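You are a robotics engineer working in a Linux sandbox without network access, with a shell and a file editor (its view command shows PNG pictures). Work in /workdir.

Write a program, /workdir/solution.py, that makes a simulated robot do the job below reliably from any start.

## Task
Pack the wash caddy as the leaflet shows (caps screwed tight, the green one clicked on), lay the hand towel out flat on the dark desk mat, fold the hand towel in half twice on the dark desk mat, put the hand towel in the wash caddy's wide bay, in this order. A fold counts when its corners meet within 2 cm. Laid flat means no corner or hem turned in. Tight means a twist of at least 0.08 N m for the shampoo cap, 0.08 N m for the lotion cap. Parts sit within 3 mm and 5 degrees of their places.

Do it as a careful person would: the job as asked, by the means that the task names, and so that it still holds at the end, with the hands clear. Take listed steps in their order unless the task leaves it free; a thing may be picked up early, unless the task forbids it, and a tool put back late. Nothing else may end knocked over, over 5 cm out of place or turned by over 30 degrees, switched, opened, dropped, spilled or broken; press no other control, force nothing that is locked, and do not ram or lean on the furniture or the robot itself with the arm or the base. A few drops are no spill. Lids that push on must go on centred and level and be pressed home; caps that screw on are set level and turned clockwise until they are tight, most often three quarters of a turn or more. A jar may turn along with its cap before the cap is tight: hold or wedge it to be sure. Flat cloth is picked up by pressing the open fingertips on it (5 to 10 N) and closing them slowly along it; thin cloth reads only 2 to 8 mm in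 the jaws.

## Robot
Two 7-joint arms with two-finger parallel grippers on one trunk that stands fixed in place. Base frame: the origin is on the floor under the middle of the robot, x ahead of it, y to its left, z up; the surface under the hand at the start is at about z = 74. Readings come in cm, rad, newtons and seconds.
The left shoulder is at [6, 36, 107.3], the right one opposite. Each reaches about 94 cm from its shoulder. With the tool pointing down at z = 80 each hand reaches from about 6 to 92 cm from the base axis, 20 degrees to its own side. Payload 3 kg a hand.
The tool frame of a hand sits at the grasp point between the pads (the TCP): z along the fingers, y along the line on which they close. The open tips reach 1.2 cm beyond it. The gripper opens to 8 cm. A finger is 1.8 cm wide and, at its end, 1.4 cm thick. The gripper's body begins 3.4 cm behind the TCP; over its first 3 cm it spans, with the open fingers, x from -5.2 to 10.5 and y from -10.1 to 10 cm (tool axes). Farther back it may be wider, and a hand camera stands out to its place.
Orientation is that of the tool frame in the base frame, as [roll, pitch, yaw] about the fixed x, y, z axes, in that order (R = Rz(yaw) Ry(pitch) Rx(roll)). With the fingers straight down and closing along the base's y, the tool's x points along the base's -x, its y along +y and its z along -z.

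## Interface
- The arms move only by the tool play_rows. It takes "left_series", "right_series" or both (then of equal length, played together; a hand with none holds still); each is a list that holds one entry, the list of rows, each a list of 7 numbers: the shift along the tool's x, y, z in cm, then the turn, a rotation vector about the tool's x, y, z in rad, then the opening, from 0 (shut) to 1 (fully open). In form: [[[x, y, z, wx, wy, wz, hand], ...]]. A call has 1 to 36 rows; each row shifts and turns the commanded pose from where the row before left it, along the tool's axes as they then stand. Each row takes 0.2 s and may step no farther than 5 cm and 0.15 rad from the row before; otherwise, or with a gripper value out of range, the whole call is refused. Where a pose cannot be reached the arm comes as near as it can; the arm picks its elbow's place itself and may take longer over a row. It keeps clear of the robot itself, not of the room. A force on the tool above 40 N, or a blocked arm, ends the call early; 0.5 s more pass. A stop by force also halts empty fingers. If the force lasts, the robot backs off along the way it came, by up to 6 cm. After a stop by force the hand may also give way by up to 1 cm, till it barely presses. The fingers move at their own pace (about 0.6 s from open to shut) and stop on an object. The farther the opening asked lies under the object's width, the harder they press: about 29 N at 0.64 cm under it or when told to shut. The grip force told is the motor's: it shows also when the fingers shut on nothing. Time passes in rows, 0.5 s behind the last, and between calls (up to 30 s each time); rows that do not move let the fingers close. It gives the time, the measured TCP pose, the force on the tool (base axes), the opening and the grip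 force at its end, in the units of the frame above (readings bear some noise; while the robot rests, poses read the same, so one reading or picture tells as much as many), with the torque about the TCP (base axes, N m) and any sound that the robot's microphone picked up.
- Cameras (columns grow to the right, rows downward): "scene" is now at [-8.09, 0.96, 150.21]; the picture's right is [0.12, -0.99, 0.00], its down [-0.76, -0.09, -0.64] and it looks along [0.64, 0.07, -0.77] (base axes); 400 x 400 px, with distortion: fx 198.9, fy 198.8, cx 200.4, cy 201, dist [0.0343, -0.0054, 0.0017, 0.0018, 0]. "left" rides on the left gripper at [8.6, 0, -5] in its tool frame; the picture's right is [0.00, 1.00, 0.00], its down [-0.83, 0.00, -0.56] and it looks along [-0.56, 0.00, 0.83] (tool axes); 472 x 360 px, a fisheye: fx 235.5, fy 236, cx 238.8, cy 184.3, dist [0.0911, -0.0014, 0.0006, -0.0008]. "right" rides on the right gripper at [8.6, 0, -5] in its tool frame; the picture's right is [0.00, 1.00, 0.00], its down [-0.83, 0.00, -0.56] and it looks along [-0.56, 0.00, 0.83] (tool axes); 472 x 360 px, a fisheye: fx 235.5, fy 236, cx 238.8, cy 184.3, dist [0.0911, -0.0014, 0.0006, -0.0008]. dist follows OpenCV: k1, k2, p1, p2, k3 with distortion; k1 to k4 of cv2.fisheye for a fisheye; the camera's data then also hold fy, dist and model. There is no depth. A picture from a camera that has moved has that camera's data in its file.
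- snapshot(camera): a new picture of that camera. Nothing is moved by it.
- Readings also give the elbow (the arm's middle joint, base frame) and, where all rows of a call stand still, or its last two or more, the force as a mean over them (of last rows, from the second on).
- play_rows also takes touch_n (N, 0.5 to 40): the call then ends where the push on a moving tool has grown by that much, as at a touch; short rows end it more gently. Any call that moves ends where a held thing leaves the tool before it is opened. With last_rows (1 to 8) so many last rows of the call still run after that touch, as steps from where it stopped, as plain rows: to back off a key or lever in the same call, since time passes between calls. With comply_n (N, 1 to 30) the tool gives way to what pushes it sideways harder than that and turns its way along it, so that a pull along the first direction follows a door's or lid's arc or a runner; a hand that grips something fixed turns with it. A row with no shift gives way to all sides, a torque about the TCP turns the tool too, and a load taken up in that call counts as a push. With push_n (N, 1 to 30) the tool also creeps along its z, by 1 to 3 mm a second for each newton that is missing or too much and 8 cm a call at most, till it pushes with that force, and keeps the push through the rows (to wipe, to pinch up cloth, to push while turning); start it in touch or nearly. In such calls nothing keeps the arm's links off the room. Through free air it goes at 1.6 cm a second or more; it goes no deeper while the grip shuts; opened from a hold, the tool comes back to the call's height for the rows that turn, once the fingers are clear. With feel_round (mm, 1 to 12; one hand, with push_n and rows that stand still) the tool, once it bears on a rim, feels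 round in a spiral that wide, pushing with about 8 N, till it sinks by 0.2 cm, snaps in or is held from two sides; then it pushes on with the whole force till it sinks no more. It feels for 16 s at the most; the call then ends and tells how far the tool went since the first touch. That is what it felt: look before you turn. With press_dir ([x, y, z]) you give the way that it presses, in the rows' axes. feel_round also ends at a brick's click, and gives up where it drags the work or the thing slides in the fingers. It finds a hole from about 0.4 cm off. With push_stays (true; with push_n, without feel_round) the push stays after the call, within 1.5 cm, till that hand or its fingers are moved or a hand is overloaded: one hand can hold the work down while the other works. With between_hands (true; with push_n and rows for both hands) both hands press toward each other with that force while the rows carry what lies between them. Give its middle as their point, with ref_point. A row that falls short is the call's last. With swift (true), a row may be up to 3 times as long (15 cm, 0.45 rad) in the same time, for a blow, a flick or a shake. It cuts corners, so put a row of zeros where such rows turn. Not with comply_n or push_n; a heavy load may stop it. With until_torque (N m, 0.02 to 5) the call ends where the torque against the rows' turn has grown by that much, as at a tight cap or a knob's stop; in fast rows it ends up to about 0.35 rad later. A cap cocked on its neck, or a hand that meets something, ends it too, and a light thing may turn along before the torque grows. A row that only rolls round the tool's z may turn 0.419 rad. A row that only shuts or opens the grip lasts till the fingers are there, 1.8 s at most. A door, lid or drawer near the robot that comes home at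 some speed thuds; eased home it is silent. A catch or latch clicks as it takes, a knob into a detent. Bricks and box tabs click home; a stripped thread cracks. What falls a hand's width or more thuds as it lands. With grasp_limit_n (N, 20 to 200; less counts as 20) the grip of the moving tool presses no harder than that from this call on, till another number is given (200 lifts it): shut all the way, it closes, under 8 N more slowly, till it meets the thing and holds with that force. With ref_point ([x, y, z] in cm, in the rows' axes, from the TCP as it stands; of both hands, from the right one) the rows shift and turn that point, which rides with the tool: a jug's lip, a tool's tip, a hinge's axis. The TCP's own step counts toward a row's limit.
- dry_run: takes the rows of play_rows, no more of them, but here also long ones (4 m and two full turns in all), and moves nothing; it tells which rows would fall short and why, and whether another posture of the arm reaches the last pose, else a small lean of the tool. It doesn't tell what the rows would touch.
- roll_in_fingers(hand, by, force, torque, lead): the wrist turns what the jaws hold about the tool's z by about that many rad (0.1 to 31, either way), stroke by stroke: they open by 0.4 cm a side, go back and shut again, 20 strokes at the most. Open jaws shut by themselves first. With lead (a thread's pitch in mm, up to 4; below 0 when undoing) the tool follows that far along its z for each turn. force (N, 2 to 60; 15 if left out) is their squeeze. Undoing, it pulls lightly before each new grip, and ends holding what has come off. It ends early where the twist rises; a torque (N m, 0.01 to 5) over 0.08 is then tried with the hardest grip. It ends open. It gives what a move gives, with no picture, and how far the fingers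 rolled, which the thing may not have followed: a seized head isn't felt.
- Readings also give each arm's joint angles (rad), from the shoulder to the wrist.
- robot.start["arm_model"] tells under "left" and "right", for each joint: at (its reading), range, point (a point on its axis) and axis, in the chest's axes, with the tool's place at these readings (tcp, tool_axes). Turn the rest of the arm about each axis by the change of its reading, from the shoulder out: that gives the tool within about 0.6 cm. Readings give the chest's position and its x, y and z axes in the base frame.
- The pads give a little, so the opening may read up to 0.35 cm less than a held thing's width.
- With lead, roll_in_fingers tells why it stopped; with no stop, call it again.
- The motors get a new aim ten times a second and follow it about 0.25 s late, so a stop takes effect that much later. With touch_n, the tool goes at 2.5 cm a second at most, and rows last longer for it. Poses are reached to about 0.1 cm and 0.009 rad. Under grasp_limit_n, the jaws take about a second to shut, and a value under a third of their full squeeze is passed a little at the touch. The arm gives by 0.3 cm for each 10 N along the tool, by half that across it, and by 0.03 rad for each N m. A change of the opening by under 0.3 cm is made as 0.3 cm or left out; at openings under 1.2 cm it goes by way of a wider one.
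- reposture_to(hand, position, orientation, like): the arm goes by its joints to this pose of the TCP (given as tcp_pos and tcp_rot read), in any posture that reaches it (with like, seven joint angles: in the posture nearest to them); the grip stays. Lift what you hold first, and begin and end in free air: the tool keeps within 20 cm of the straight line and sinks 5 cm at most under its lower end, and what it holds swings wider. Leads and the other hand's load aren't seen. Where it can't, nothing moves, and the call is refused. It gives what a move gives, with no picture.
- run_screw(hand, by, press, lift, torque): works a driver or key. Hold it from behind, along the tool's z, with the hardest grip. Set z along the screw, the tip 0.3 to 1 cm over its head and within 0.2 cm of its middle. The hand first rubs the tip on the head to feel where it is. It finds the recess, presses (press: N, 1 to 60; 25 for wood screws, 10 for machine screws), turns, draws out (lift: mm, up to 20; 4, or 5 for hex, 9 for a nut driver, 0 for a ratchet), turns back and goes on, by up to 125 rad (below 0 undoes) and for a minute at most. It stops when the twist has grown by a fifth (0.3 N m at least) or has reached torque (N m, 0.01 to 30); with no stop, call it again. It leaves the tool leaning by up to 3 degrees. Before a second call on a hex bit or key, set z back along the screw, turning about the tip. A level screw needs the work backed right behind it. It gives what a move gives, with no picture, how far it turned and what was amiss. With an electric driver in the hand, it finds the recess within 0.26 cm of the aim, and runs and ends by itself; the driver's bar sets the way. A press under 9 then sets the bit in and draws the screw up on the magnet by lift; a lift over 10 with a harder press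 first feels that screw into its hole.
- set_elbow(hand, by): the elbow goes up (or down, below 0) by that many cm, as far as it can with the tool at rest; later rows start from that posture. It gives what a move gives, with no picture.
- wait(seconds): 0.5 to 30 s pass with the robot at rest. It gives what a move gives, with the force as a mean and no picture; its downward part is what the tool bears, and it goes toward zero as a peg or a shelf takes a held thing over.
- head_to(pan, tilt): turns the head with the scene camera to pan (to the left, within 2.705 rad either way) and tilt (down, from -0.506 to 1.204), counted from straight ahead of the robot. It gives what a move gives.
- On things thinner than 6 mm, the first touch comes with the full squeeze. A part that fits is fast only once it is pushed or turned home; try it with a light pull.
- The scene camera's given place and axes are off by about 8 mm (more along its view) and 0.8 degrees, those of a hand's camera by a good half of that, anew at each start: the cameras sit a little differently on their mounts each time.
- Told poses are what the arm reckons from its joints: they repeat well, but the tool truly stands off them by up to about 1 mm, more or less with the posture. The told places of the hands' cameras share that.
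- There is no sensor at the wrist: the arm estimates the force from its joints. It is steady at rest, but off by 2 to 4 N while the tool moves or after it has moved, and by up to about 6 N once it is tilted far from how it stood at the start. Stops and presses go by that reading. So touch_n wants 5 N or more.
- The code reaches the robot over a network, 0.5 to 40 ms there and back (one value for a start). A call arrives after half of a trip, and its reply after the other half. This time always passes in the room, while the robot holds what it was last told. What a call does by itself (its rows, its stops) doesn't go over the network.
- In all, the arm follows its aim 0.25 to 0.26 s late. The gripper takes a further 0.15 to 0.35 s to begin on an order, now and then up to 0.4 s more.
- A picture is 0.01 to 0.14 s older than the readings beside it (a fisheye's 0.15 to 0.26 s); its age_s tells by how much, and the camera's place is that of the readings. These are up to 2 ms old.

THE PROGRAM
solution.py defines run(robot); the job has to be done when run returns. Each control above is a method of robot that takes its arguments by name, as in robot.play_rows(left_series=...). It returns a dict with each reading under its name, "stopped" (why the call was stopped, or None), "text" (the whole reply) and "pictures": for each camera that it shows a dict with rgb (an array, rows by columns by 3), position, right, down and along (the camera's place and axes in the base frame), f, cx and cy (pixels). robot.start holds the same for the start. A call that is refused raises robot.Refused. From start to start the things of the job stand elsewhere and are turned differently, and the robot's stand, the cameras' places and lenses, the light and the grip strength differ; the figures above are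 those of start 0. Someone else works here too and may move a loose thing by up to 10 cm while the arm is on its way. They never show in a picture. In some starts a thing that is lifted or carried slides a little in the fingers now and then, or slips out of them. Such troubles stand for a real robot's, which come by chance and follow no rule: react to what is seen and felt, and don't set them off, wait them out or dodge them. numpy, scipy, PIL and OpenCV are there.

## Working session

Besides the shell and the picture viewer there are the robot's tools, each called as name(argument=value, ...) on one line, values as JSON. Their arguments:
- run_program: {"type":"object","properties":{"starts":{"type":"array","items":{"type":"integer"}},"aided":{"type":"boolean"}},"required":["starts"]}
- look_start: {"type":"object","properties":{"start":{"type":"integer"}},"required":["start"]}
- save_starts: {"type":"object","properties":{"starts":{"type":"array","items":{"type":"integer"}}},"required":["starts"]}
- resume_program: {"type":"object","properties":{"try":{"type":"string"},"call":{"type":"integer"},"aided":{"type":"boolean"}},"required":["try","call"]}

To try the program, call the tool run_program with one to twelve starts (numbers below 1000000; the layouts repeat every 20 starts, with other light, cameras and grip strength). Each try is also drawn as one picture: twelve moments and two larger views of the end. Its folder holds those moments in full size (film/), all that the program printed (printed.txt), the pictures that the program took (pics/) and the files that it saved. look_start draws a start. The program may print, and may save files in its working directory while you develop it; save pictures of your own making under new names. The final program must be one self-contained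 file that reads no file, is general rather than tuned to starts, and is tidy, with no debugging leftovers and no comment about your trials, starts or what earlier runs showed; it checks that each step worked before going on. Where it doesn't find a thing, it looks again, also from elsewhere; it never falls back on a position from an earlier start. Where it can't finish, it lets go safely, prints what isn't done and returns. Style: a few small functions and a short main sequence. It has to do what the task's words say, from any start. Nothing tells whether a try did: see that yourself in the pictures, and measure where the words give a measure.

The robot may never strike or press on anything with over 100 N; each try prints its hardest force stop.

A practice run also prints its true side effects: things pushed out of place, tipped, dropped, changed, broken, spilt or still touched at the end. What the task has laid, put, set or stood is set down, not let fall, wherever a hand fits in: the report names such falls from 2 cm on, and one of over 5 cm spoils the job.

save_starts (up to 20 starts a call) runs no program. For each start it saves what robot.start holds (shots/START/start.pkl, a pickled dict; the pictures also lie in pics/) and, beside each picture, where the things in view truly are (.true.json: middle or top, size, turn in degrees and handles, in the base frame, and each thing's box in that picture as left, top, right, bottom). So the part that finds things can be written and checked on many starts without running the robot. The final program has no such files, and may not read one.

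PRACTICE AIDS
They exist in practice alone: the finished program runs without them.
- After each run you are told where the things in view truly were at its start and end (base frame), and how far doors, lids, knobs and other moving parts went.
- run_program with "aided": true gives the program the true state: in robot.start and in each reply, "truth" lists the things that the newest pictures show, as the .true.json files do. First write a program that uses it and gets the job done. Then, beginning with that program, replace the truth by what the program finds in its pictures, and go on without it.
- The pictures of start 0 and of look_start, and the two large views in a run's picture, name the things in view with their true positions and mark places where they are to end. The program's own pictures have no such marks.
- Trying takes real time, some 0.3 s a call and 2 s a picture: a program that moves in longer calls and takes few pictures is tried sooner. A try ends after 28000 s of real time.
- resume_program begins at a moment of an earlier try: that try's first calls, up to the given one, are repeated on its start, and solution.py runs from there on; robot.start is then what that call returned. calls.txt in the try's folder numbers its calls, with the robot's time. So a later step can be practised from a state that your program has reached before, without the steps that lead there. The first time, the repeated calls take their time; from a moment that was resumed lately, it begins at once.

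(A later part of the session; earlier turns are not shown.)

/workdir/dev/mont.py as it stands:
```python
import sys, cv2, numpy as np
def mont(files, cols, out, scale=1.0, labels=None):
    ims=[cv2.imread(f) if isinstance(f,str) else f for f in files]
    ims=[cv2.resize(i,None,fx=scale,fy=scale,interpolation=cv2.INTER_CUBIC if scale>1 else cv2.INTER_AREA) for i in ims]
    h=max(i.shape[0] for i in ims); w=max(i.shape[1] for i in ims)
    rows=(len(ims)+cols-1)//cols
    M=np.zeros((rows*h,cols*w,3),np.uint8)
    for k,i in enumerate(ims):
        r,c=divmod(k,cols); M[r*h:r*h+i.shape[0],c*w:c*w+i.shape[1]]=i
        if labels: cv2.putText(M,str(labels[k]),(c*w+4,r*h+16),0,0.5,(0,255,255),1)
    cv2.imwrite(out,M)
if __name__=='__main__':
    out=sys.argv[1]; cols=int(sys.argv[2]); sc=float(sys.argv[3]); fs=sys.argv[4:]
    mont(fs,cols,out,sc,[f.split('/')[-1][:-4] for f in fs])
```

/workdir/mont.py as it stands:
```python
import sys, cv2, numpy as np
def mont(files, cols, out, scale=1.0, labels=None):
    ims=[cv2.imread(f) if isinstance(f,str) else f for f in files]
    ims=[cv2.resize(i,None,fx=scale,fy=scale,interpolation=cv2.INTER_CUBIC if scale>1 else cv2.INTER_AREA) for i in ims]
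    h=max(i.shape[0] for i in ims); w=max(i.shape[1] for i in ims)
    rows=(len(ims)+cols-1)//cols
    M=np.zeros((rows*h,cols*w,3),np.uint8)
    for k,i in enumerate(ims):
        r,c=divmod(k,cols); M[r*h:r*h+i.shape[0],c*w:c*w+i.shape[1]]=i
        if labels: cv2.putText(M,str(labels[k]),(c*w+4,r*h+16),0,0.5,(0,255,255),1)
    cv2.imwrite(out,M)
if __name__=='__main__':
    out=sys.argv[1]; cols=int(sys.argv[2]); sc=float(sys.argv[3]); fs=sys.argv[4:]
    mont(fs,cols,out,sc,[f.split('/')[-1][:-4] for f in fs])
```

```bash
cd /workdir; cat lg.sh; cat pm.py; cut -c1-330 runs/016_start6/log.txt | sed -n 14,200p
```

```text
#!/bin/bash
# compact log view
sed -E "s/ q\[[^]]*\]//g; s/'centre': //; s/'//g; s/ r=[0-9]+//; s/stops so far: [0-9]+, the hardest at [0-9]+ N//; s/stopped in row ([0-9]+) \((left|right) hand\): the force on the tool changed.*/TOUCH@\1/; s/stopped in row ([0-9]+) \((left|right) hand\): the force on the tool passed.*/OVERLOAD@\1/; s/own_corners: //; s/  +/ /g; s/, /,/g" "$@"
import glob,cv2,sys
from mont import mont
cols=int(sys.argv[1]); sc=float(sys.argv[2]); fs=[f for a in sys.argv[3:] for f in sorted(glob.glob(a if a.endswith('png') else f'/workdir/runs/{a}*/pics/*.png'))]
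ims=[cv2.rotate(cv2.imread(f),cv2.ROTATE_180) if 'scene' not in f else cv2.imread(f) for f in fs]
mont(ims,cols,'/workdir/v/a.png',sc,[f.split('/')[-3][:3]+f.split('/')[-3][9:]+' '+f.split('/')[-1][:5] for f in fs])
SURVEY [np.float64(0.93), np.float64(0.96), np.float64(0.89), np.float64(0.91), np.float64(0.93), np.float64(0.93), np.float64(1.0)]
  #14 snap scene
  #15 t=26.4 r=66   l:p[45.94, 20.96, 105.97] F[-1.1, -3.3, -0.8] g8.0 q[0.3, -0.1, -0.0, 2.2, 0.1, 1.4, 0.3]
  #16 snap left
  #17 t=29.6 r=73   l:p[47.68, 33.29, 90.97] F[-1.6, -1.6, -2.0] g8.0 q[0.1, -0.1, -0.1, 2.6, 0.3, 0.7, 1.1]
  #18 snap left
  #19 t=32.8 r=81   l:p[45.73, 31.2, 90.99] F[-0.3, 0.5, -1.8] g8.0 q[0.2, -0.1, -0.1, 2.6, -0.0, 0.8, 0.0]
  #20 snap left
  #21 t=36.0 r=89   l:p[43.8, 25.29, 91.0] F[0.2, 2.3, -0.5] g8.0 q[0.3, -0.1, -0.0, 2.7, -0.3, 0.7, -0.9]
  #22 snap left
  #23 t=39.0 r=96   l:p[40.69, 30.17, 90.99] F[-0.6, 0.3, -1.3] g8.0 q[0.4, -0.3, -0.3, 3.0, -0.6, 0.4, -2.1]
  #24 snap left
DESK Desk(near=np.float64(25.60128956245055), left=np.float64(48.05035830917596), caddy=array([ 43.49430335, -12.6931044 ])) [0.252, -0.242, -0.098, -0.001, 0.005, -0.003, -0.0, -0.001]
  #25 t=43.2 r=106   r:p[42.05, -46.75, 99.96] F[0.7, 0.3, -1.9] g8.0 q[-0.2, -0.4, -0.1, 2.7, -0.0, 0.9, -0.3]
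  #26 t=48.7 r=114   l:p[46.71, 20.15, 106.03] F[-1.7, 1.8, -2.3] g8.0 q[0.3, -0.1, 0.0, 2.2, 0.1, 1.4, 0.3]
  #27 snap left
TOP 1 0.24 [([34.1, 7.1], 1), ([59.9, 7.2], 1), ([54.5, 13.4], 0), ([49.7, 18.8], 1), ([38.3, 21.3], 0)] [[37.3, 21.1, 74.3], [49.6, 18.6, 74.3], [59.5, 7.6, 74.6], [43.3, 18.6, 76.8]] 0.23
FLAT? [24.73, 14.82, 24.09, 14.74] 0.24 [np.True_, np.True_, np.False_, np.True_, np.False_] 35.24
MOVE tip ['tip', 'tip', 'tip', 'tip', 'tip', 'middle']
  #28 t=55.4 r=129   l:p[57.34, 6.94, 80.33] F[-2.2, -0.1, -0.7] g4.0 q[0.5, 0.6, 0.0, 2.1, -0.0, 0.5, -2.5]
  #29 t=58.2 r=140  {'touch_n': 5} l:p[57.36, 6.9, 75.63] F[-1.0, 1.1, 0.7] g4.0 q[0.5, 0.7, 0.0, 2.0, -0.1, 0.5, -2.5] stopped in row 12 (left hand): the force on the tool changed by as much as was asked; the commanded pose now lies on the row's line, as far along as the tool got
  #30 t=59.4 r=146  {'push_n': 7, 'press_dir': [0.0, 0.0, 1.0]} l:p[57.39, 6.87, 75.55] F[-2.5, 0.7, 6.5] g4.0 q[0.5, 0.7, 0.0, 2.0, -0.1, 0.5, -2.5]
  #31 t=63.1 r=168  {'push_n': 7, 'press_dir': [0.0, -0.0, 1.0]} l:p[57.38, 6.91, 75.55] F[0.1, -0.2, 6.8] g0.43 q[0.5, 0.7, 0.0, 2.0, -0.1, 0.4, -2.5]
  #32 t=64.2 r=175   l:p[57.31, 6.9, 76.72] F[0.1, -0.2, -2.7] g0.41 q[0.5, 0.6, 0.0, 2.0, -0.1, 0.5, -2.5]
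PINCH [0.41]
  #33 t=71.9 r=228   l:p[59.82, 39.25, 126.78] F[-0.4, -1.4, -1.9] g0.41 q[0.1, -0.1, -0.2, 1.6, -0.0, 1.6, 0.9]
  #34 t=76.4 r=259   l:p[35.66, 1.38, 76.0] F[0.7, -0.1, 1.0] g0.41 q[0.9, 0.4, -0.0, 2.5, 0.0, 0.2, 1.8]
  #35 t=78.0 r=267   l:p[35.61, 1.4, 75.92] F[0.7, 0.2, 0.0] g4.0 q[0.9, 0.4, -0.0, 2.5, 0.0, 0.2, 1.8]
  #36 t=79.1 r=273   l:p[35.6, 1.36, 80.94] F[0.4, -0.5, -2.5] g4.0 q[0.9, 0.3, -0.1, 2.5, 0.1, 0.3, 1.8]
  #37 t=82.0 r=279   l:p[46.68, 20.08, 105.95] F[-0.8, -0.6, -3.7] g8.0 q[0.6, -0.1, -0.2, 2.2, 0.1, 1.4, 0.3]
  #38 snap left
TOP 2 0.53 [([36.5, -1.2], 0), ([53.0, 9.0], 0), ([63.9, 39.9], 1), ([33.4, 9.2], 0)] [[65.0, 40.1, 74.3], [47.3, 25.7, 74.3], [36.5, -1.0, 75.1], [46.6, 12.9, 74.3]] 0.54
FLAT? [17.40999984741211, 49.529998779296875, 17.40999984741211, 49.529998779296875] 0.53 [np.False_, np.False_, np.True_, np.False_] 66.36
MOVE diagonal ['diagonal', 'tip', 'tip', 'tip', 'tip', 'middle']
  #39 t=86.1 r=288   r:p[36.98, 0.96, 80.38] F[1.7, 0.6, -1.2] g4.0 q[0.5, 0.4, 0.3, 2.4, -0.3, 0.4, -0.3]
  #40 t=91.2 r=296   l:p[63.12, 37.5, 80.24] F[-2.1, -0.3, -0.6] g4.0 q[0.5, 0.6, -0.5, 2.1, 0.5, 0.6, -2.3]
  #41 t=94.2 r=306  {'touch_n': 5} r:p[37.1, 0.97, 75.22] F[1.7, -0.6, 1.0] g4.0 q[0.6, 0.5, 0.2, 2.4, -0.4, 0.3, -0.2] stopped in row 13 (right hand): the force on the tool changed by as much as was asked; the commanded pose now lies on the row's line, as far along as the tool got
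  #42 t=95.3 r=311  {'push_n': 7, 'press_dir': [0.0, 0.0, 1.0]} r:p[37.09, 0.98, 75.22] F[3.1, -2.4, 7.1] g3.97 q[0.6, 0.5, 0.2, 2.4, -0.4, 0.3, -0.2]
  #43 t=97.8 r=325  {'push_n': 7, 'press_dir': [0.0, -0.0, 1.0]} r:p[37.04, 1.02, 75.22] F[1.6, 0.7, -0.6] g0.78 q[0.6, 0.5, 0.2, 2.4, -0.4, 0.3, -0.2] stops so far: 1, the hardest at 40 N stopped in row 6 (right hand): the force on the tool passed its limit at 40 N (the readings are from after the stop); the commanded pose is n
TROUBLE stopped in row 6 (right hand): the force on the tool passed its limit at 40 N (the readings are from after the stop); the commanded pose is now the measured one
  #44 t=99.4 r=332   r:p[37.08, 1.07, 75.24] F[2.0, -0.2, -2.2] g4.96 q[0.6, 0.5, 0.2, 2.4, -0.4, 0.3, -0.2] stops so far: 1, the hardest at 40 N
  #45 t=100.5 r=334   r:p[37.09, 1.0, 80.25] F[1.9, 0.6, -3.1] g4.96 q[0.5, 0.4, 0.3, 2.4, -0.3, 0.4, -0.3] stops so far: 1, the hardest at 40 N
  #46 t=104.8 r=341   r:p[41.93, -46.67, 99.9] F[1.3, 1.0, -2.1] g4.96 q[-0.2, -0.4, -0.1, 2.7, -0.0, 0.9, -0.3] stops so far: 1, the hardest at 40 N
  #47 t=108.9 r=348   l:p[46.52, 20.07, 106.04] F[-0.4, -0.2, -4.1] g8.0 q[1.1, -0.1, -0.7, 2.2, 0.0, 1.4, 0.4] stops so far: 1, the hardest at 40 N
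  #48 snap left
TOP 3 0.53 [([36.8, -1.5], 0), ([52.9, 9.0], 0), ([63.9, 39.9], 1), ([33.6, 8.7], 0)] [[65.0, 40.1, 74.3], [47.3, 25.7, 74.3], [36.8, -1.1, 75.6], [46.6, 12.9, 74.3]] 0.53
FLAT? [17.3799991607666, 49.61000061035156, 17.3799991607666, 49.61000061035156] 0.53 [np.False_, np.False_, np.True_, np.False_] 64.56
MOVE diagonal ['diagonal', 'tip', 'tip', 'tip', 'tip', 'middle']
  #49 t=112.8 r=355   r:p[37.39, 0.6, 80.31] F[1.0, -0.6, -0.2] g3.97 q[0.5, 0.4, 0.3, 2.4, -0.3, 0.4, -0.3] stops so far: 1, the hardest at 40 N
  #50 t=117.8 r=364   l:p[63.06, 37.39, 80.34] F[-0.7, 0.8, -0.4] g4.0 q[2.3, -0.7, -2.3, 2.1, -0.9, 0.7, -1.4] stops so far: 1, the hardest at 40 N
  #51 t=120.7 r=370  {'touch_n': 5} r:p[37.28, 0.62, 75.24] F[0.8, 0.8, -0.4] g3.97 q[0.6, 0.5, 0.2, 2.4, -0.4, 0.3, -0.2] stops so far: 2, the hardest at 40 N stopped in row 13 (right hand): the force on the tool passed its limit at 40 N (the readings are from after the stop); the commanded pose is now the measured one
  #52 t=121.8 r=374  {'push_n': 7, 'press_dir': [0.0, -0.0, 1.0]} r:p[37.33, 0.63, 75.24] F[-0.2, -1.8, 7.0] g3.97 q[0.6, 0.5, 0.2, 2.4, -0.4, 0.3, -0.2] stops so far: 2, the hardest at 40 N
  #53 t=123.1 r=378  {'push_n': 7, 'press_dir': [0.0, 0.0, 1.0]} r:p[37.28, 0.74, 75.22] F[1.1, 1.2, -0.7] g2.96 q[0.6, 0.5, 0.2, 2.4, -0.4, 0.3, -0.2] stops so far: 3, the hardest at 40 N stopped in row 2 (right hand): the force on the tool passed its limit at 40 N (the readings are from after the stop); the commanded pose is n
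TROUBLE stopped in row 2 (right hand): the force on the tool passed its limit at 40 N (the readings are from after the stop); the commanded pose is now the measured one
  #54 t=124.4 r=382   r:p[37.28, 0.73, 75.22] F[1.4, 1.3, -1.5] g4.96 q[0.6, 0.5, 0.2, 2.4, -0.4, 0.3, -0.2] stops so far: 3, the hardest at 40 N
  #55 t=125.5 r=384   r:p[37.29, 0.66, 80.19] F[0.5, -0.1, -2.5] g4.96 q[0.5, 0.4, 0.3, 2.4, -0.3, 0.4, -0.3] stops so far: 3, the hardest at 40 N
  #56 t=129.7 r=390   r:p[41.99, -46.67, 100.02] F[0.9, -0.7, -1.1] g4.96 q[-0.2, -0.4, -0.1, 2.7, -0.0, 0.9, -0.3] stops so far: 3, the hardest at 40 N
  #57 t=133.8 r=396   l:p[46.57, 20.02, 106.05] F[-1.2, 0.9, -1.2] g8.0 q[2.2, 0.3, -2.0, 2.2, 0.3, 1.5, 0.1] stops so far: 3, the hardest at 40 N
  #58 snap left
TOP 4 0.53 [([36.7, -1.6], 0), ([53.0, 9.0], 0), ([63.6, 39.8], 1), ([33.6, 8.8], 0)] [[65.0, 40.1, 74.3], [47.3, 25.7, 74.3], [36.8, -1.1, 75.6], [46.6, 12.9, 74.3]] 0.53
FLAT? [17.469999313354492, 49.56999969482422, 17.469999313354492, 49.56999969482422] 0.53 [np.False_, np.False_, np.True_, np.False_] 65.2
MOVE diagonal ['diagonal', 'tip', 'tip', 'tip', 'tip', 'middle']
  #59 t=137.7 r=404   r:p[37.25, 0.56, 80.27] F[0.7, 0.2, -0.7] g3.97 q[0.5, 0.4, 0.3, 2.4, -0.3, 0.4, -0.3] stops so far: 3, the hardest at 40 N
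  #60 t=143.0 r=414   l:p[62.7, 37.42, 80.25] F[0.1, -0.2, -0.4] g4.0 q[2.4, -0.7, -2.4, 2.1, -0.8, 0.6, -1.4] stops so far: 3, the hardest at 40 N
  #61 t=146.0 r=421  {'touch_n': 5} r:p[37.25, 0.51, 75.22] F[1.1, -0.4, 0.6] g3.97 q[0.6, 0.5, 0.2, 2.4, -0.4, 0.3, -0.2] stops so far: 3, the hardest at 40 N stopped in row 13 (right hand): the force on the tool changed by as much as was asked; the commanded pose now lies on the row's line, as far along as the tool got
  #62 t=147.1 r=424  {'push_n': 7, 'press_dir': [-0.0, -0.0, 1.0]} r:p[37.21, 0.51, 75.22] F[1.3, -1.8, 7.1] g3.94 q[0.6, 0.5, 0.2, 2.4, -0.4, 0.3, -0.2] stops so far: 3, the hardest at 40 N
  #63 t=148.7 r=430  {'push_n': 7, 'press_dir': [0.0, 0.0, 1.0]} r:p[37.2, 0.55, 75.22] F[1.1, 0.4, 0.0] g1.77 q[0.6, 0.5, 0.2, 2.4, -0.4, 0.3, -0.2] stops so far: 4, the hardest at 40 N stopped in row 4 (right hand): the force on the tool passed its limit at 40 N (the readings are from after the stop); the commanded pose is now
TROUBLE stopped in row 4 (right hand): the force on the tool passed its limit at 40 N (the readings are from after the stop); the commanded pose is now the measured one
  #64 t=149.5 r=434   r:p[37.26, 0.6, 75.21] F[1.3, -0.1, -0.8] g4.96 q[0.6, 0.5, 0.2, 2.4, -0.4, 0.3, -0.2] stops so far: 5, the hardest at 40 N stopped in row 1 (right hand): the force on the tool passed its limit at 40 N (the readings are from after the stop); the commanded pose is now the measured one
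GIVE UP stopped in row 1 (right hand): the force on the tool passed its limit at 40 N (the readings are from after the stop); the commanded pose is now the measured one
```

```bash
cd /workdir && for s in 0 6 19; do echo == $s; grep -E "^(TOP|MOVE|PINCH|TAUT|FLAT|FOLD|TROUB|DESK|GIVE)" runs/016_start$s/log.txt | cut -c1-330; done; python3 pm.py 5 1 runs/016_start0/top*.png runs/016_start6/top*.png runs/016_start19/top*.png
```

```text
== 0
DESK Desk(near=np.float64(35.72277252292495), left=np.float64(68.07034352782594), caddy=array([53.41188526,  7.2574751 ])) [-0.315, 0.582, 0.166, -0.003, -0.008, 0.007, 0.001, 0.0]
TOP 1 0.24 [([43.9, 27.4], 1), ([70.0, 27.2], 1), ([64.3, 33.5], 0), ([59.5, 39.0], 1), ([48.1, 41.4], 0)] [[47.3, 41.1, 74.3], [59.6, 38.6, 74.3], [69.5, 27.6, 74.6], [53.3, 38.6, 76.8]] 0.23
FLAT? [24.41, 14.73, 24.25, 14.66] 0.24 [np.True_, np.True_, np.False_, np.True_, np.False_] 32.64
MOVE tip ['tip', 'tip', 'tip', 'tip', 'tip', 'middle']
PINCH [0.41]
TOP 2 0.57 [([44.7, 19.6], 1), ([76.1, 56.7], 1), ([71.2, 61.4], 0)] [[72.7, 62.0, 74.3], [56.5, 47.7, 74.3], [44.9, 19.9, 74.9], [55.7, 33.3, 74.3]] 0.57
FLAT? [17.05, 46.65, 17.06, 48.89] 0.57 [np.True_, np.True_, np.False_] 0.0
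MOVE diagonal ['diagonal', 'diagonal', 'tip', 'tip', 'tip', 'middle']
PINCH [0.48, 0.53]
TAUT 47.5
TOP 3 0.6 [([41.9, 33.3], 1), ([63.7, 17.1], 0), ([62.6, 67.9], 0), ([41.5, 51.5], 1)] [[62.1, 67.9, 75.2], [41.7, 51.3, 74.9], [64.0, 17.1, 75.0], [43.2, 33.6, 76.1]] 0.6
FLAT? [21.1, 50.88, 21.23, 50.96] 0.6 [np.True_, np.False_, np.False_, np.True_] 32.52
MOVE hem ['hem', 'tip', 'tip', 'tip', 'tip', 'middle']
TROUBLE stopped in row 1 (left hand): the force on the tool passed its limit at 40 N (the readings are from after the stop); the commanded pose is now the measured one
TOP 4 0.6 [([41.5, 51.6], 1), ([42.7, 33.3], 1), ([63.4, 16.9], 0), ([62.7, 68.0], 0)] [[62.3, 67.9, 75.2], [41.7, 51.3, 74.9], [63.6, 17.0, 75.2], [43.0, 33.2, 75.5]] 0.6
FLAT? [21.06, 51.06, 21.36, 51.13] 0.6 [np.True_, np.True_, np.False_, np.False_] 34.32
MOVE hem ['hem', 'tip', 'tip', 'tip', 'tip', 'middle']
TROUBLE stopped in row 1 (left hand): the force on the tool passed its limit at 40 N (the readings are from after the stop); the commanded pose is now the measured one
TOP 5 0.6 [([41.5, 51.5], 1), ([43.2, 32.8], 1), ([63.4, 16.9], 0), ([62.7, 68.0], 0)] [[62.2, 67.9, 75.3], [41.7, 51.3, 74.9], [63.6, 17.0, 75.2], [43.4, 32.7, 75.6]] 0.59
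FLAT? [21.02, 51.06, 21.37, 51.13] 0.6 [np.True_, np.True_, np.False_, np.False_] 35.84
MOVE hem ['hem', 'tip', 'tip', 'tip', 'tip', 'middle']
TROUBLE stopped in row 5 (left hand): the force on the tool passed its limit at 40 N (the readings are from after the stop); the commanded pose is now the measured one
TOP 6 0.59 [([41.5, 51.4], 1), ([43.5, 32.4], 1), ([63.7, 17.1], 0), ([62.8, 67.6], 0)] [[62.5, 67.7, 75.5], [41.6, 51.2, 74.9], [64.1, 17.1, 74.8], [43.5, 32.4, 75.4]] 0.59
FLAT? [21.44, 50.44, 21.42, 50.58] 0.59 [np.True_, np.True_, np.False_, np.False_] 35.44
MOVE tip ['hem', 'tip', 'tip', 'tip', 'tip', 'middle']
PINCH [0.54]
TOP 7 0.48 [([45.7, 19.3], 0), ([79.9, 54.8], 0), ([59.2, 51.4], 0), ([43.8, 38.3], 0)] [[79.2, 55.3, 74.7], [57.0, 46.0, 74.3], [45.6, 19.2, 74.9], [50.5, 36.3, 74.3]] 0.48
FLAT? [16.34, 49.1, 16.72, 49.13] 0.48 [np.False_, np.False_, np.False_, np.False_] 21.56
MOVE diagonal ['diagonal', 'tip', 'tip', 'tip', 'tip', 'middle']
TROUBLE stopped in row 3 (right hand): the force on the tool passed its limit at 40 N (the readings are from after the stop); the commanded pose is now the measured one
TOP 8 0.49 [([45.9, 19.3], 0), ([80.0, 54.8], 0), ([59.2, 51.4], 0), ([43.8, 38.6], 0)] [[79.2, 55.3, 74.7], [57.0, 46.0, 74.3], [45.6, 19.2, 74.9], [50.5, 36.3, 74.3]] 0.48
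FLAT? [16.54, 48.97, 16.81, 49.03] 0.49 [np.False_, np.False_, np.False_, np.False_] 25.16
MOVE diagonal ['diagonal', 'tip', 'tip', 'tip', 'tip', 'middle']
TROUBLE stopped in row 3 (right hand): the force on the tool passed its limit at 40 N (the readings are from after the stop); the commanded pose is now the measured one
TOP 9 0.49 [([45.9, 19.3], 0), ([79.9, 54.8], 0), ([59.1, 51.4], 0), ([43.8, 38.4], 0)] [[79.2, 55.3, 74.7], [57.0, 46.0, 74.3], [45.6, 19.2, 74.9], [50.5, 36.3, 74.3]] 0.48
FLAT? [16.58, 48.9, 16.83, 48.94] 0.49 [np.False_, np.False_, np.False_, np.False_] 25.0
MOVE diagonal ['diagonal', 'tip', 'tip', 'tip', 'tip', 'middle']
TROUBLE stopped in row 2 (right hand): the force on the tool passed its limit at 40 N (the readings are from after the stop); the commanded pose is now the measured one
TOP 10 0.48 [([45.9, 19.3], 0), ([79.9, 54.7], 0), ([59.2, 51.4], 0), ([43.8, 38.4], 0)] [[79.2, 55.3, 74.7], [57.0, 46.0, 74.3], [45.6, 19.2, 74.9], [50.5, 36.3, 74.3]] 0.48
FLAT? [16.56, 48.92, 16.83, 48.98] 0.48 [np.False_, np.False_, np.False_, np.False_] 24.6
MOVE tip ['diagonal', 'tip', 'tip', 'tip', 'tip', 'middle']
PINCH [0.48]
TOP 11 0.5 [([47.0, 17.6], 1), ([75.0, 57.7], 0), ([44.1, 31.1], 0)] [[47.4, 18.4, 75.3], [57.6, 32.8, 74.4], [74.2, 57.8, 75.1], [54.5, 38.7, 74.3]] 0.49
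FLAT? [15.920000076293945, 48.400001525878906, 15.920000076293945, 48.400001525878906] 0.5 [np.True_, np.False_, np.False_] 19.12
MOVE diagonal ['diagonal', 'tip', 'tip', 'tip', 'middle']
PINCH [0.42, 0.65]
TAUT 47.37
TOP 12 0.62 [([42.0, 34.8], 1), ([63.2, 17.2], 0), ([63.0, 67.7], 0), ([40.7, 52.4], 1)] [[63.3, 17.7, 75.7], [42.3, 34.8, 74.3], [62.6, 67.9, 74.5], [41.0, 52.1, 74.3]] 0.62
FLAT? [23.16, 50.54, 21.36, 50.6] 0.62 [np.True_, np.False_, np.False_, np.True_] 36.04
MOVE hem ['hem', 'diagonal', 'tip', 'tip', 'tip', 'tip', 'middle']
PINCH [0.44, 0.42]
TAUT 37.99
GIVE UP the towel does not come flat
== 6
DESK Desk(near=np.float64(25.60128956245055), left=np.float64(48.05035830917596), caddy=array([ 43.49430335, -12.6931044 ])) [0.252, -0.242, -0.098, -0.001, 0.005, -0.003, -0.0, -0.001]
TOP 1 0.24 [([34.1, 7.1], 1), ([59.9, 7.2], 1), ([54.5, 13.4], 0), ([49.7, 18.8], 1), ([38.3, 21.3], 0)] [[37.3, 21.1, 74.3], [49.6, 18.6, 74.3], [59.5, 7.6, 74.6], [43.3, 18.6, 76.8]] 0.23
FLAT? [24.73, 14.82, 24.09, 14.74] 0.24 [np.True_, np.True_, np.False_, np.True_, np.False_] 35.24
MOVE tip ['tip', 'tip', 'tip', 'tip', 'tip', 'middle']
PINCH [0.41]
TOP 2 0.53 [([36.5, -1.2], 0), ([53.0, 9.0], 0), ([63.9, 39.9], 1), ([33.4, 9.2], 0)] [[65.0, 40.1, 74.3], [47.3, 25.7, 74.3], [36.5, -1.0, 75.1], [46.6, 12.9, 74.3]] 0.54
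FLAT? [17.40999984741211, 49.529998779296875, 17.40999984741211, 49.529998779296875] 0.53 [np.False_, np.False_, np.True_, np.False_] 66.36
MOVE diagonal ['diagonal', 'tip', 'tip', 'tip', 'tip', 'middle']
TROUBLE stopped in row 6 (right hand): the force on the tool passed its limit at 40 N (the readings are from after the stop); the commanded pose is now the measured one
TOP 3 0.53 [([36.8, -1.5], 0), ([52.9, 9.0], 0), ([63.9, 39.9], 1), ([33.6, 8.7], 0)] [[65.0, 40.1, 74.3], [47.3, 25.7, 74.3], [36.8, -1.1, 75.6], [46.6, 12.9, 74.3]] 0.53
FLAT? [17.3799991607666, 49.61000061035156, 17.3799991607666, 49.61000061035156] 0.53 [np.False_, np.False_, np.True_, np.False_] 64.56
MOVE diagonal ['diagonal', 'tip', 'tip', 'tip', 'tip', 'middle']
TROUBLE stopped in row 2 (right hand): the force on the tool passed its limit at 40 N (the readings are from after the stop); the commanded pose is now the measured one
TOP 4 0.53 [([36.7, -1.6], 0), ([53.0, 9.0], 0), ([63.6, 39.8], 1), ([33.6, 8.8], 0)] [[65.0, 40.1, 74.3], [47.3, 25.7, 74.3], [36.8, -1.1, 75.6], [46.6, 12.9, 74.3]] 0.53
FLAT? [17.469999313354492, 49.56999969482422, 17.469999313354492, 49.56999969482422] 0.53 [np.False_, np.False_, np.True_, np.False_] 65.2
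MOVE diagonal ['diagonal', 'tip', 'tip', 'tip', 'tip', 'middle']
TROUBLE stopped in row 4 (right hand): the force on the tool passed its limit at 40 N (the readings are from after the stop); the commanded pose is now the measured one
GIVE UP stopped in row 1 (right hand): the force on the tool passed its limit at 40 N (the readings are from after the stop); the commanded pose is now the measured one
== 19
DESK Desk(near=np.float64(40.417364665986966), left=np.float64(47.941058390490916), caddy=array([ 58.53461666, -12.61390012])) [0.006, -0.085, 1.361, -0.006, 0.002, 0.002, -0.0, -0.002]
TOP 1 0.24 [([49.1, 7.2], 1), ([75.0, 7.2], 1), ([69.2, 13.5], 0), ([64.4, 18.8], 1), ([53.2, 21.2], 0)] [[52.3, 21.1, 74.3], [64.6, 18.6, 74.3], [74.5, 7.6, 74.6], [58.3, 18.6, 76.8]] 0.23
FLAT? [24.62, 14.81, 23.94, 14.59] 0.24 [np.True_, np.True_, np.False_, np.True_, np.False_] 35.6
MOVE tip ['tip', 'tip', 'tip', 'tip', 'tip', 'middle']
PINCH [0.44]
TOP 2 0.66 [([49.9, -1.0], 1), ([82.1, 34.8], 0), ([78.9, 40.8], 1), ([46.6, 10.4], 0)] [[79.3, 40.8, 74.3], [63.2, 26.6, 74.3], [50.1, -0.6, 74.9], [61.2, 11.5, 74.3]] 0.65
FLAT? [20.709999084472656, 50.650001525878906, 20.709999084472656, 50.650001525878906] 0.66 [np.True_, np.False_, np.True_, np.False_] 7.24
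MOVE diagonal ['diagonal', 'diagonal', 'diagonal', 'tip', 'tip', 'tip', 'tip', 'middle']
PINCH [0.55, 0.44]
TAUT 47.4
TOP 3 0.6 [([68.0, -2.8], 0), ([68.0, 48.0], 0), ([46.6, 32.7], 1), ([45.8, 13.0], 1)] [[67.9, 47.9, 75.5], [46.9, 32.7, 74.9], [68.1, -2.6, 75.0], [46.2, 13.3, 75.0]] 0.59
FLAT? [21.88, 50.81, 21.71, 50.88] 0.6 [np.False_, np.False_, np.True_, np.True_] 27.64
MOVE hem ['hem', 'diagonal', 'tip', 'tip', 'tip', 'tip', 'middle']
PINCH [0.4, 0.31]
TAUT 39.75
TOP 4 1.0 [([45.1, 0.6], 1), ([73.0, -0.5], 1), ([76.0, 40.3], 1), ([48.9, 42.6], 1)] [[75.9, 39.9, 74.3], [49.3, 42.4, 74.9], [45.0, 0.9, 74.3], [72.6, 0.0, 74.3]] 0.98
FLAT? [27.93, 40.91, 27.21, 42.21] 1.0 [np.True_, np.True_, np.True_, np.True_] 0.0
FLAT? [27.93, 40.91, 27.21, 42.21] 1.0 [np.True_, np.True_, np.True_, np.True_] 0.0
PINCH [0.42, 0.31]
TOP 5 0.51 [([59.2, -0.9], 1), ([73.1, -0.5], 1), ([76.0, 40.2], 1), ([62.8, 42.4], 1)] [[76.2, 40.1, 74.3], [75.4, 39.1, 74.9], [71.9, 0.7, 76.7], [72.3, -0.4, 74.3]] 0.51
FOLDED? [15.02, 43.12] 0.51 0.0
PINCH [0.68]
TOP 6 0.28 [([58.9, 0.2], 1), ([74.5, 1.1], 1), ([75.1, 20.6], 1), ([59.5, 21.1], 1)] [[73.8, 1.6, 76.1], [73.0, 1.2, 75.6], [72.9, 0.8, 75.0], [72.2, -0.3, 74.3]] 0.28
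FOLDED? [15.91, 20.91] 0.28 0.0
PINCH [1.23]
TOP 7 0.27 [([48.8, -31.3], 1), ([68.9, -30.2], 1), ([66.6, -14.4], 1), ([46.7, -17.2], 0)] [[49.2, -30.8, 76.0], [48.4, -29.0, 76.0], [48.7, -28.6, 75.3], [50.1, -29.6, 74.9]] 0.26
```

View /workdir/v/a.png

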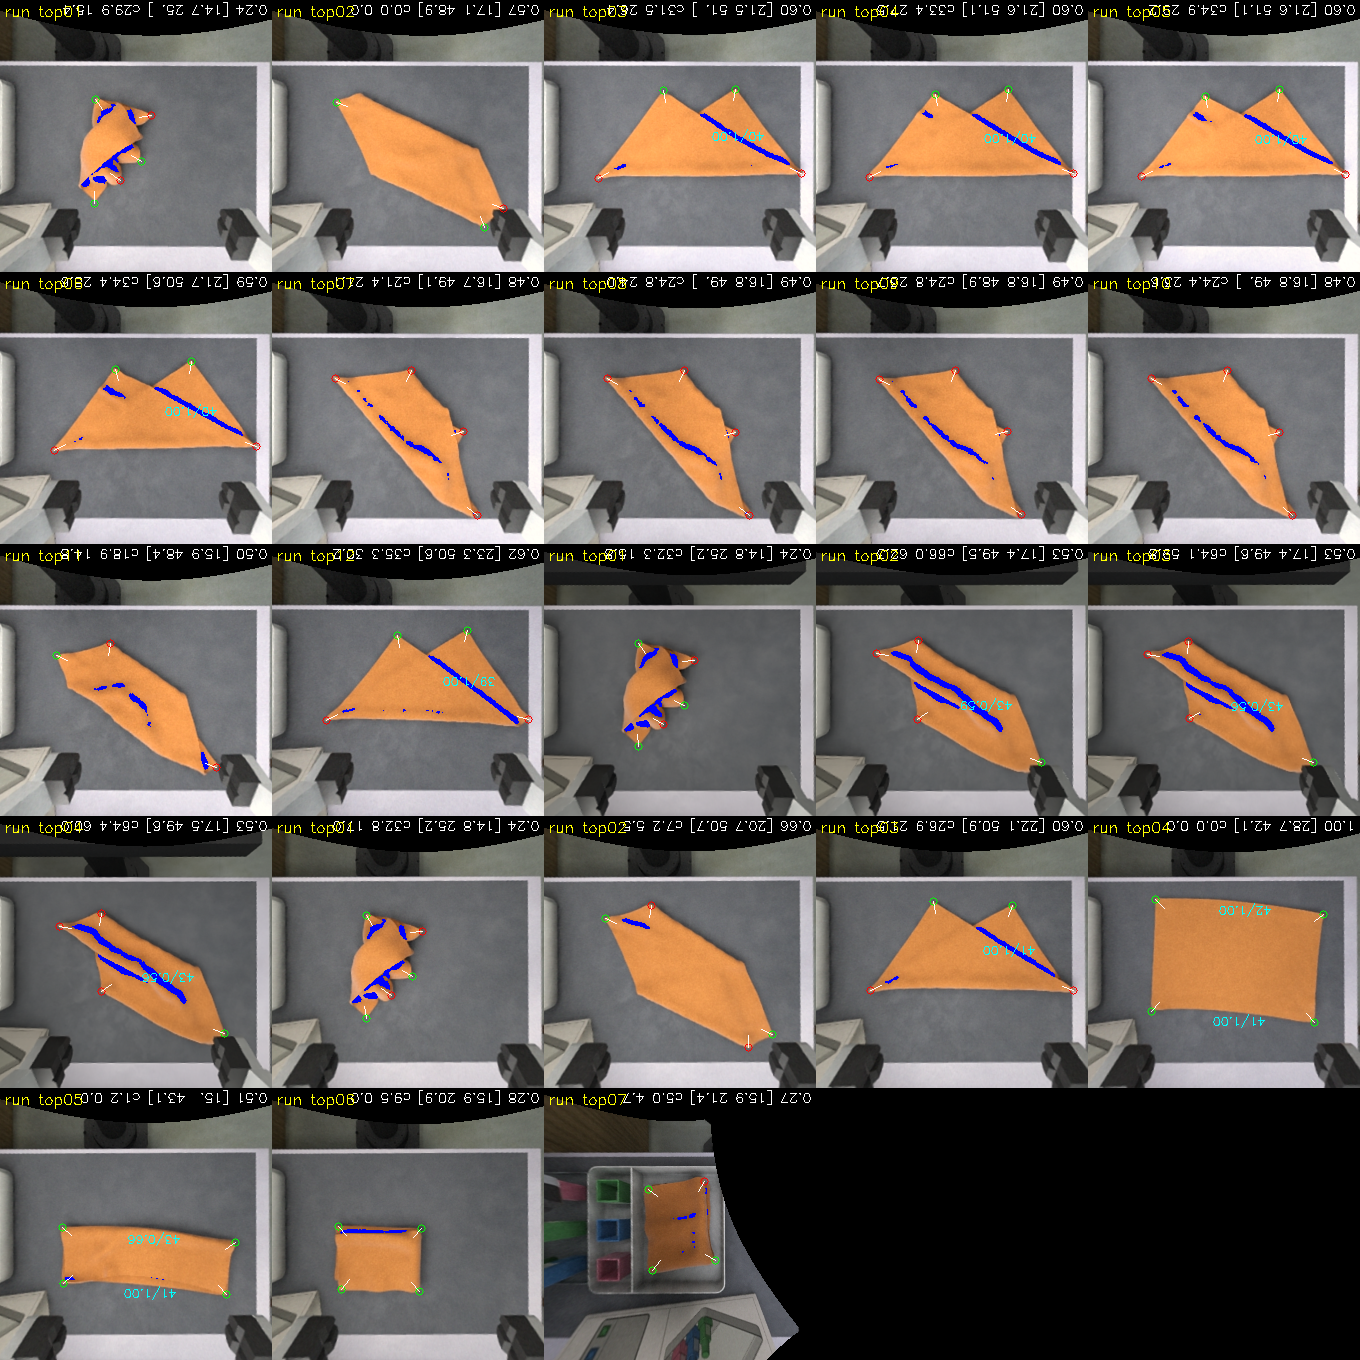

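```bash
cd /workdir && ./lg.sh runs/016_start0/log.txt | grep -n -B4 -A3 "OVERLOAD" | cut -c1-200 | head -70; grep "passed its limit" runs/016_start0/log.txt | grep '#' | cut -c1-200
```

```text
72- #58 t=142.7 l:p[61.74,65.98,80.32] F[0.2,-0.2,1.7] g4.0
73- #59 t=145.6 {touch_n: 5} r:p[43.65,34.2,75.58] F[-0.7,0.5,0.6] g5.0 TOUCH@12
74- #60 t=146.7 {push_n: 7,press_dir: [0.1,0.08,0.99]} r:p[43.67,34.22,75.55] F[-1.5,-2.5,6.6] g4.98
75- #61 t=149.4 {push_n: 7,press_dir: [0.1,0.08,0.99]} r:p[45.82,33.08,75.53] F[0.0,1.6,6.7] g0.31
76: #62 t=152.4 {touch_n: 5} l:p[61.62,65.92,75.21] F[0.7,-0.8,2.5] g4.0 OVERLOAD@13
77- #63 t=153.5 {push_n: 7,press_dir: [0.0,-0.0,1.0]} l:p[61.64,65.92,75.21] F[-0.4,-1.6,6.4] g4.01 
78: #64 t=154.4 {push_n: 7,press_dir: [0.0,0.0,1.0]} l:p[61.7,65.91,75.22] F[1.0,-2.0,2.7] g3.52 OVERLOAD@1
79:TROUBLE OVERLOAD@1
80- #65 t=155.9 l:p[61.69,65.9,75.23] F[1.4,-1.8,3.1] g5.02 r:p[45.92,33.08,75.76] F[1.8,-3.0,2.8] g4.98 
81- #66 t=157.0 l:p[61.7,65.92,80.15] F[0.4,-1.6,2.3] g5.02 r:p[45.84,33.03,80.47] F[1.8,-0.2,-0.6] g5.02 
82- #67 t=161.7 r:p[50.36,-26.65,100.09] F[1.8,1.2,0.9] g5.02 
--
91- #73 t=179.6 {push_n: 7,press_dir: [0.09,0.08,0.99]} r:p[44.34,34.13,75.58] F[0.5,-3.3,6.8] g5.02 
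92- #74 t=182.3 {push_n: 7,press_dir: [0.1,0.08,0.99]} r:p[46.45,33.06,75.57] F[-0.9,1.9,8.3] g0.42 
93- #75 t=185.4 {touch_n: 5} l:p[61.78,65.94,75.23] F[1.8,-0.1,3.4] g4.0 TOUCH@13
94- #76 t=186.5 {push_n: 7,press_dir: [0.0,0.0,1.0]} l:p[61.81,65.92,75.23] F[0.7,-0.9,7.7] g4.01 
95: #77 t=187.4 {push_n: 7,press_dir: [0.0,-0.0,1.0]} l:p[61.78,65.91,75.23] F[0.7,-0.2,2.6] g3.5 OVERLOAD@1
96:TROUBLE OVERLOAD@1
97- #78 t=189.1 l:p[61.78,65.91,75.23] F[0.7,0.2,2.7] g5.02 r:p[46.55,32.89,75.76] F[3.2,-0.6,4.1] g4.91 
98- #79 t=190.2 l:p[61.81,65.93,80.19] F[0.1,0.1,1.7] g5.02 r:p[46.46,32.94,80.58] F[0.9,0.6,0.5] g4.96 
99- #80 t=194.9 r:p[50.35,-26.78,100.07] F[1.4,0.4,0.6] g4.96 
--
108- #86 t=212.8 {push_n: 7,press_dir: [0.1,0.09,0.99]} r:p[44.96,33.72,75.56] F[-0.9,-4.9,7.9] g4.95 
109- #87 t=215.5 {push_n: 7,press_dir: [0.1,0.08,0.99]} r:p[47.18,32.58,75.52] F[1.2,1.1,7.8] g0.32 
110- #88 t=218.5 {touch_n: 5} l:p[61.8,65.94,75.2] F[-0.1,-1.8,2.6] g4.0 TOUCH@12
111- #89 t=219.6 {push_n: 7,press_dir: [0.0,0.0,1.0]} l:p[61.84,65.93,75.2] F[-2.1,-3.2,8.1] g4.0 
112: #90 t=221.2 {push_n: 7,press_dir: [0.0,-0.0,1.0]} l:p[61.82,65.99,75.2] F[-0.5,-1.7,4.0] g1.33 OVERLOAD@5
113:TROUBLE OVERLOAD@5
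114- #91 t=223.1 l:p[61.81,65.99,75.2] F[0.0,-1.7,3.4] g5.02 r:p[47.3,32.52,75.76] F[3.7,-1.3,4.3] g4.95 
115- #92 t=224.2 l:p[61.84,65.98,80.2] F[0.8,-2.0,1.2] g5.02 r:p[47.11,32.62,80.54] F[0.5,0.5,-0.7] g5.02 
116- #93 t=228.9 r:p[50.45,-26.81,99.98] F[0.5,0.1,-0.2] g5.02 
--
137- #107 t=270.3 r:p[46.7,21.22,80.24] F[1.0,0.3,-1.2] g4.01 
138- #108 t=276.7 l:p[78.54,53.12,80.35] F[-0.9,-1.5,2.4] g4.0 
139- #109 t=279.8 {touch_n: 5} r:p[46.67,21.21,75.19] F[0.2,0.2,0.9] g4.01 TOUCH@13
140- #110 t=280.9 {push_n: 7,press_dir: [0.0,0.0,1.0]} r:p[46.67,21.21,75.18] F[-1.5,-2.6,7.2] g4.01 
141: #111 t=282.1 {push_n: 7,press_dir: [0.0,0.0,1.0]} r:p[46.69,21.2,75.18] F[1.3,-0.1,0.1] g2.52 OVERLOAD@3
142:TROUBLE OVERLOAD@3
143- #112 t=283.9 r:p[46.67,21.2,75.18] F[1.2,-0.5,-0.6] g5.02 
144- #113 t=284.9 r:p[46.77,21.26,80.2] F[0.3,1.2,-1.7] g5.02 
145- #114 t=289.5 r:p[50.3,-26.79,99.91] F[0.8,0.0,-0.2] g5.02 
--
151- #117 t=299.2 r:p[46.98,21.33,80.4] F[1.7,0.2,-0.8] g4.01 
152- #118 t=304.9 l:p[78.54,53.14,80.39] F[-0.7,-1.6,2.5] g4.0 
153- #119 t=308.0 {touch_n: 5} r:p[46.89,21.25,75.19] F[0.0,0.7,0.1] g4.01 TOUCH@13
154- #120 t=309.1 {push_n: 7,press_dir: [-0.0,-0.0,1.0]} r:p[46.91,21.25,75.18] F[-2.2,-2.7,8.2] g4.01 
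155: #121 t=310.6 {push_n: 7,press_dir: [0.0,-0.0,1.0]} r:p[46.91,21.29,75.18] F[0.9,-0.6,0.9] g2.52 OVERLOAD@3
156:TROUBLE OVERLOAD@3
157- #122 t=312.1 r:p[46.91,21.29,75.18] F[0.6,-0.1,0.3] g5.02 
158- #123 t=313.2 r:p[46.92,21.34,80.23] F[-0.2,0.3,-1.8] g5.02 
159- #124 t=317.5 r:p[50.46,-26.83,99.9] F[1.5,0.6,-0.1] g5.02 
--
165- #127 t=326.4 r:p[46.77,21.35,80.41] F[0.6,-0.9,0.5] g4.01 
166- #128 t=332.1 l:p[78.58,53.03,80.29] F[-0.1,0.2,1.8] g4.0 
167- #129 t=335.2 {touch_n: 5} r:p[46.94,21.25,75.17] F[1.9,0.2,-0.4] g4.01 TOUCH@13
168- #130 t=336.3 {push_n: 7,press_dir: [0.0,-0.0,1.0]} r:p[46.94,21.25,75.16] F[-0.2,-3.3,8.1] g4.01 
169: #131 t=337.4 {push_n: 7,press_dir: [0.0,0.0,1.0]} r:p[46.96,21.29,75.16] F[2.0,0.0,1.7] g3.01 OVERLOAD@2
170:TROUBLE OVERLOAD@2
171- #132 t=338.9 r:p[46.95,21.29,75.16] F[2.3,0.5,0.3] g5.02 
172- #133 t=340.0 r:p[47.02,21.28,80.19] F[0.2,0.0,-0.5] g5.02 
173- #134 t=344.4 r:p[50.3,-26.72,99.94] F[1.3,0.4,0.4] g5.02 
  #62 t=152.4 r=584  {'touch_n': 5} l:p[61.62, 65.92, 75.21] F[0.7, -0.8, 2.5] g4.0 q[-0.2, 0.8, -0.3, 1.8, 0.4, 0.6, -2.7] stops so far: 1, the hardest at 40 N stopped in row 13 (left hand): the forc
  #64 t=154.4 r=597  {'push_n': 7, 'press_dir': [0.0, 0.0, 1.0]} l:p[61.7, 65.91, 75.22] F[1.0, -2.0, 2.7] g3.52 q[-0.2, 0.8, -0.3, 1.8, 0.4, 0.6, -2.7] stops so far: 2, the hardest at 40 N stopped in
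  #77 t=187.4 r=695  {'push_n': 7, 'press_dir': [0.0, -0.0, 1.0]} l:p[61.78, 65.91, 75.23] F[0.7, -0.2, 2.6] g3.5 q[-0.1, 0.8, -0.4, 1.8, 0.5, 0.6, -2.8] stops so far: 3, the hardest at 40 N stopped i
  #90 t=221.2 r=813  {'push_n': 7, 'press_dir': [0.0, -0.0, 1.0]} l:p[61.82, 65.99, 75.2] F[-0.5, -1.7, 4.0] g1.33 q[-0.0, 0.9, -0.5, 1.8, 0.6, 0.6, -2.8] stops so far: 4, the hardest at 40 N stopped 
  #111 t=282.1 r=1026  {'push_n': 7, 'press_dir': [0.0, 0.0, 1.0]} r:p[46.69, 21.2, 75.18] F[1.3, -0.1, 0.1] g2.52 q[0.6, 1.0, 0.4, 1.5, -0.5, 0.8, 0.2] stops so far: 5, the hardest at 40 N stopped in
  #121 t=310.6 r=1085  {'push_n': 7, 'press_dir': [0.0, -0.0, 1.0]} r:p[46.91, 21.29, 75.18] F[0.9, -0.6, 0.9] g2.52 q[0.6, 1.0, 0.4, 1.5, -0.5, 0.8, 0.1] stops so far: 6, the hardest at 40 N stopped 
  #131 t=337.4 r=1143  {'push_n': 7, 'press_dir': [0.0, 0.0, 1.0]} r:p[46.96, 21.29, 75.16] F[2.0, 0.0, 1.7] g3.01 q[0.6, 1.0, 0.4, 1.5, -0.5, 0.8, 0.1] stops so far: 7, the hardest at 40 N stopped in
```

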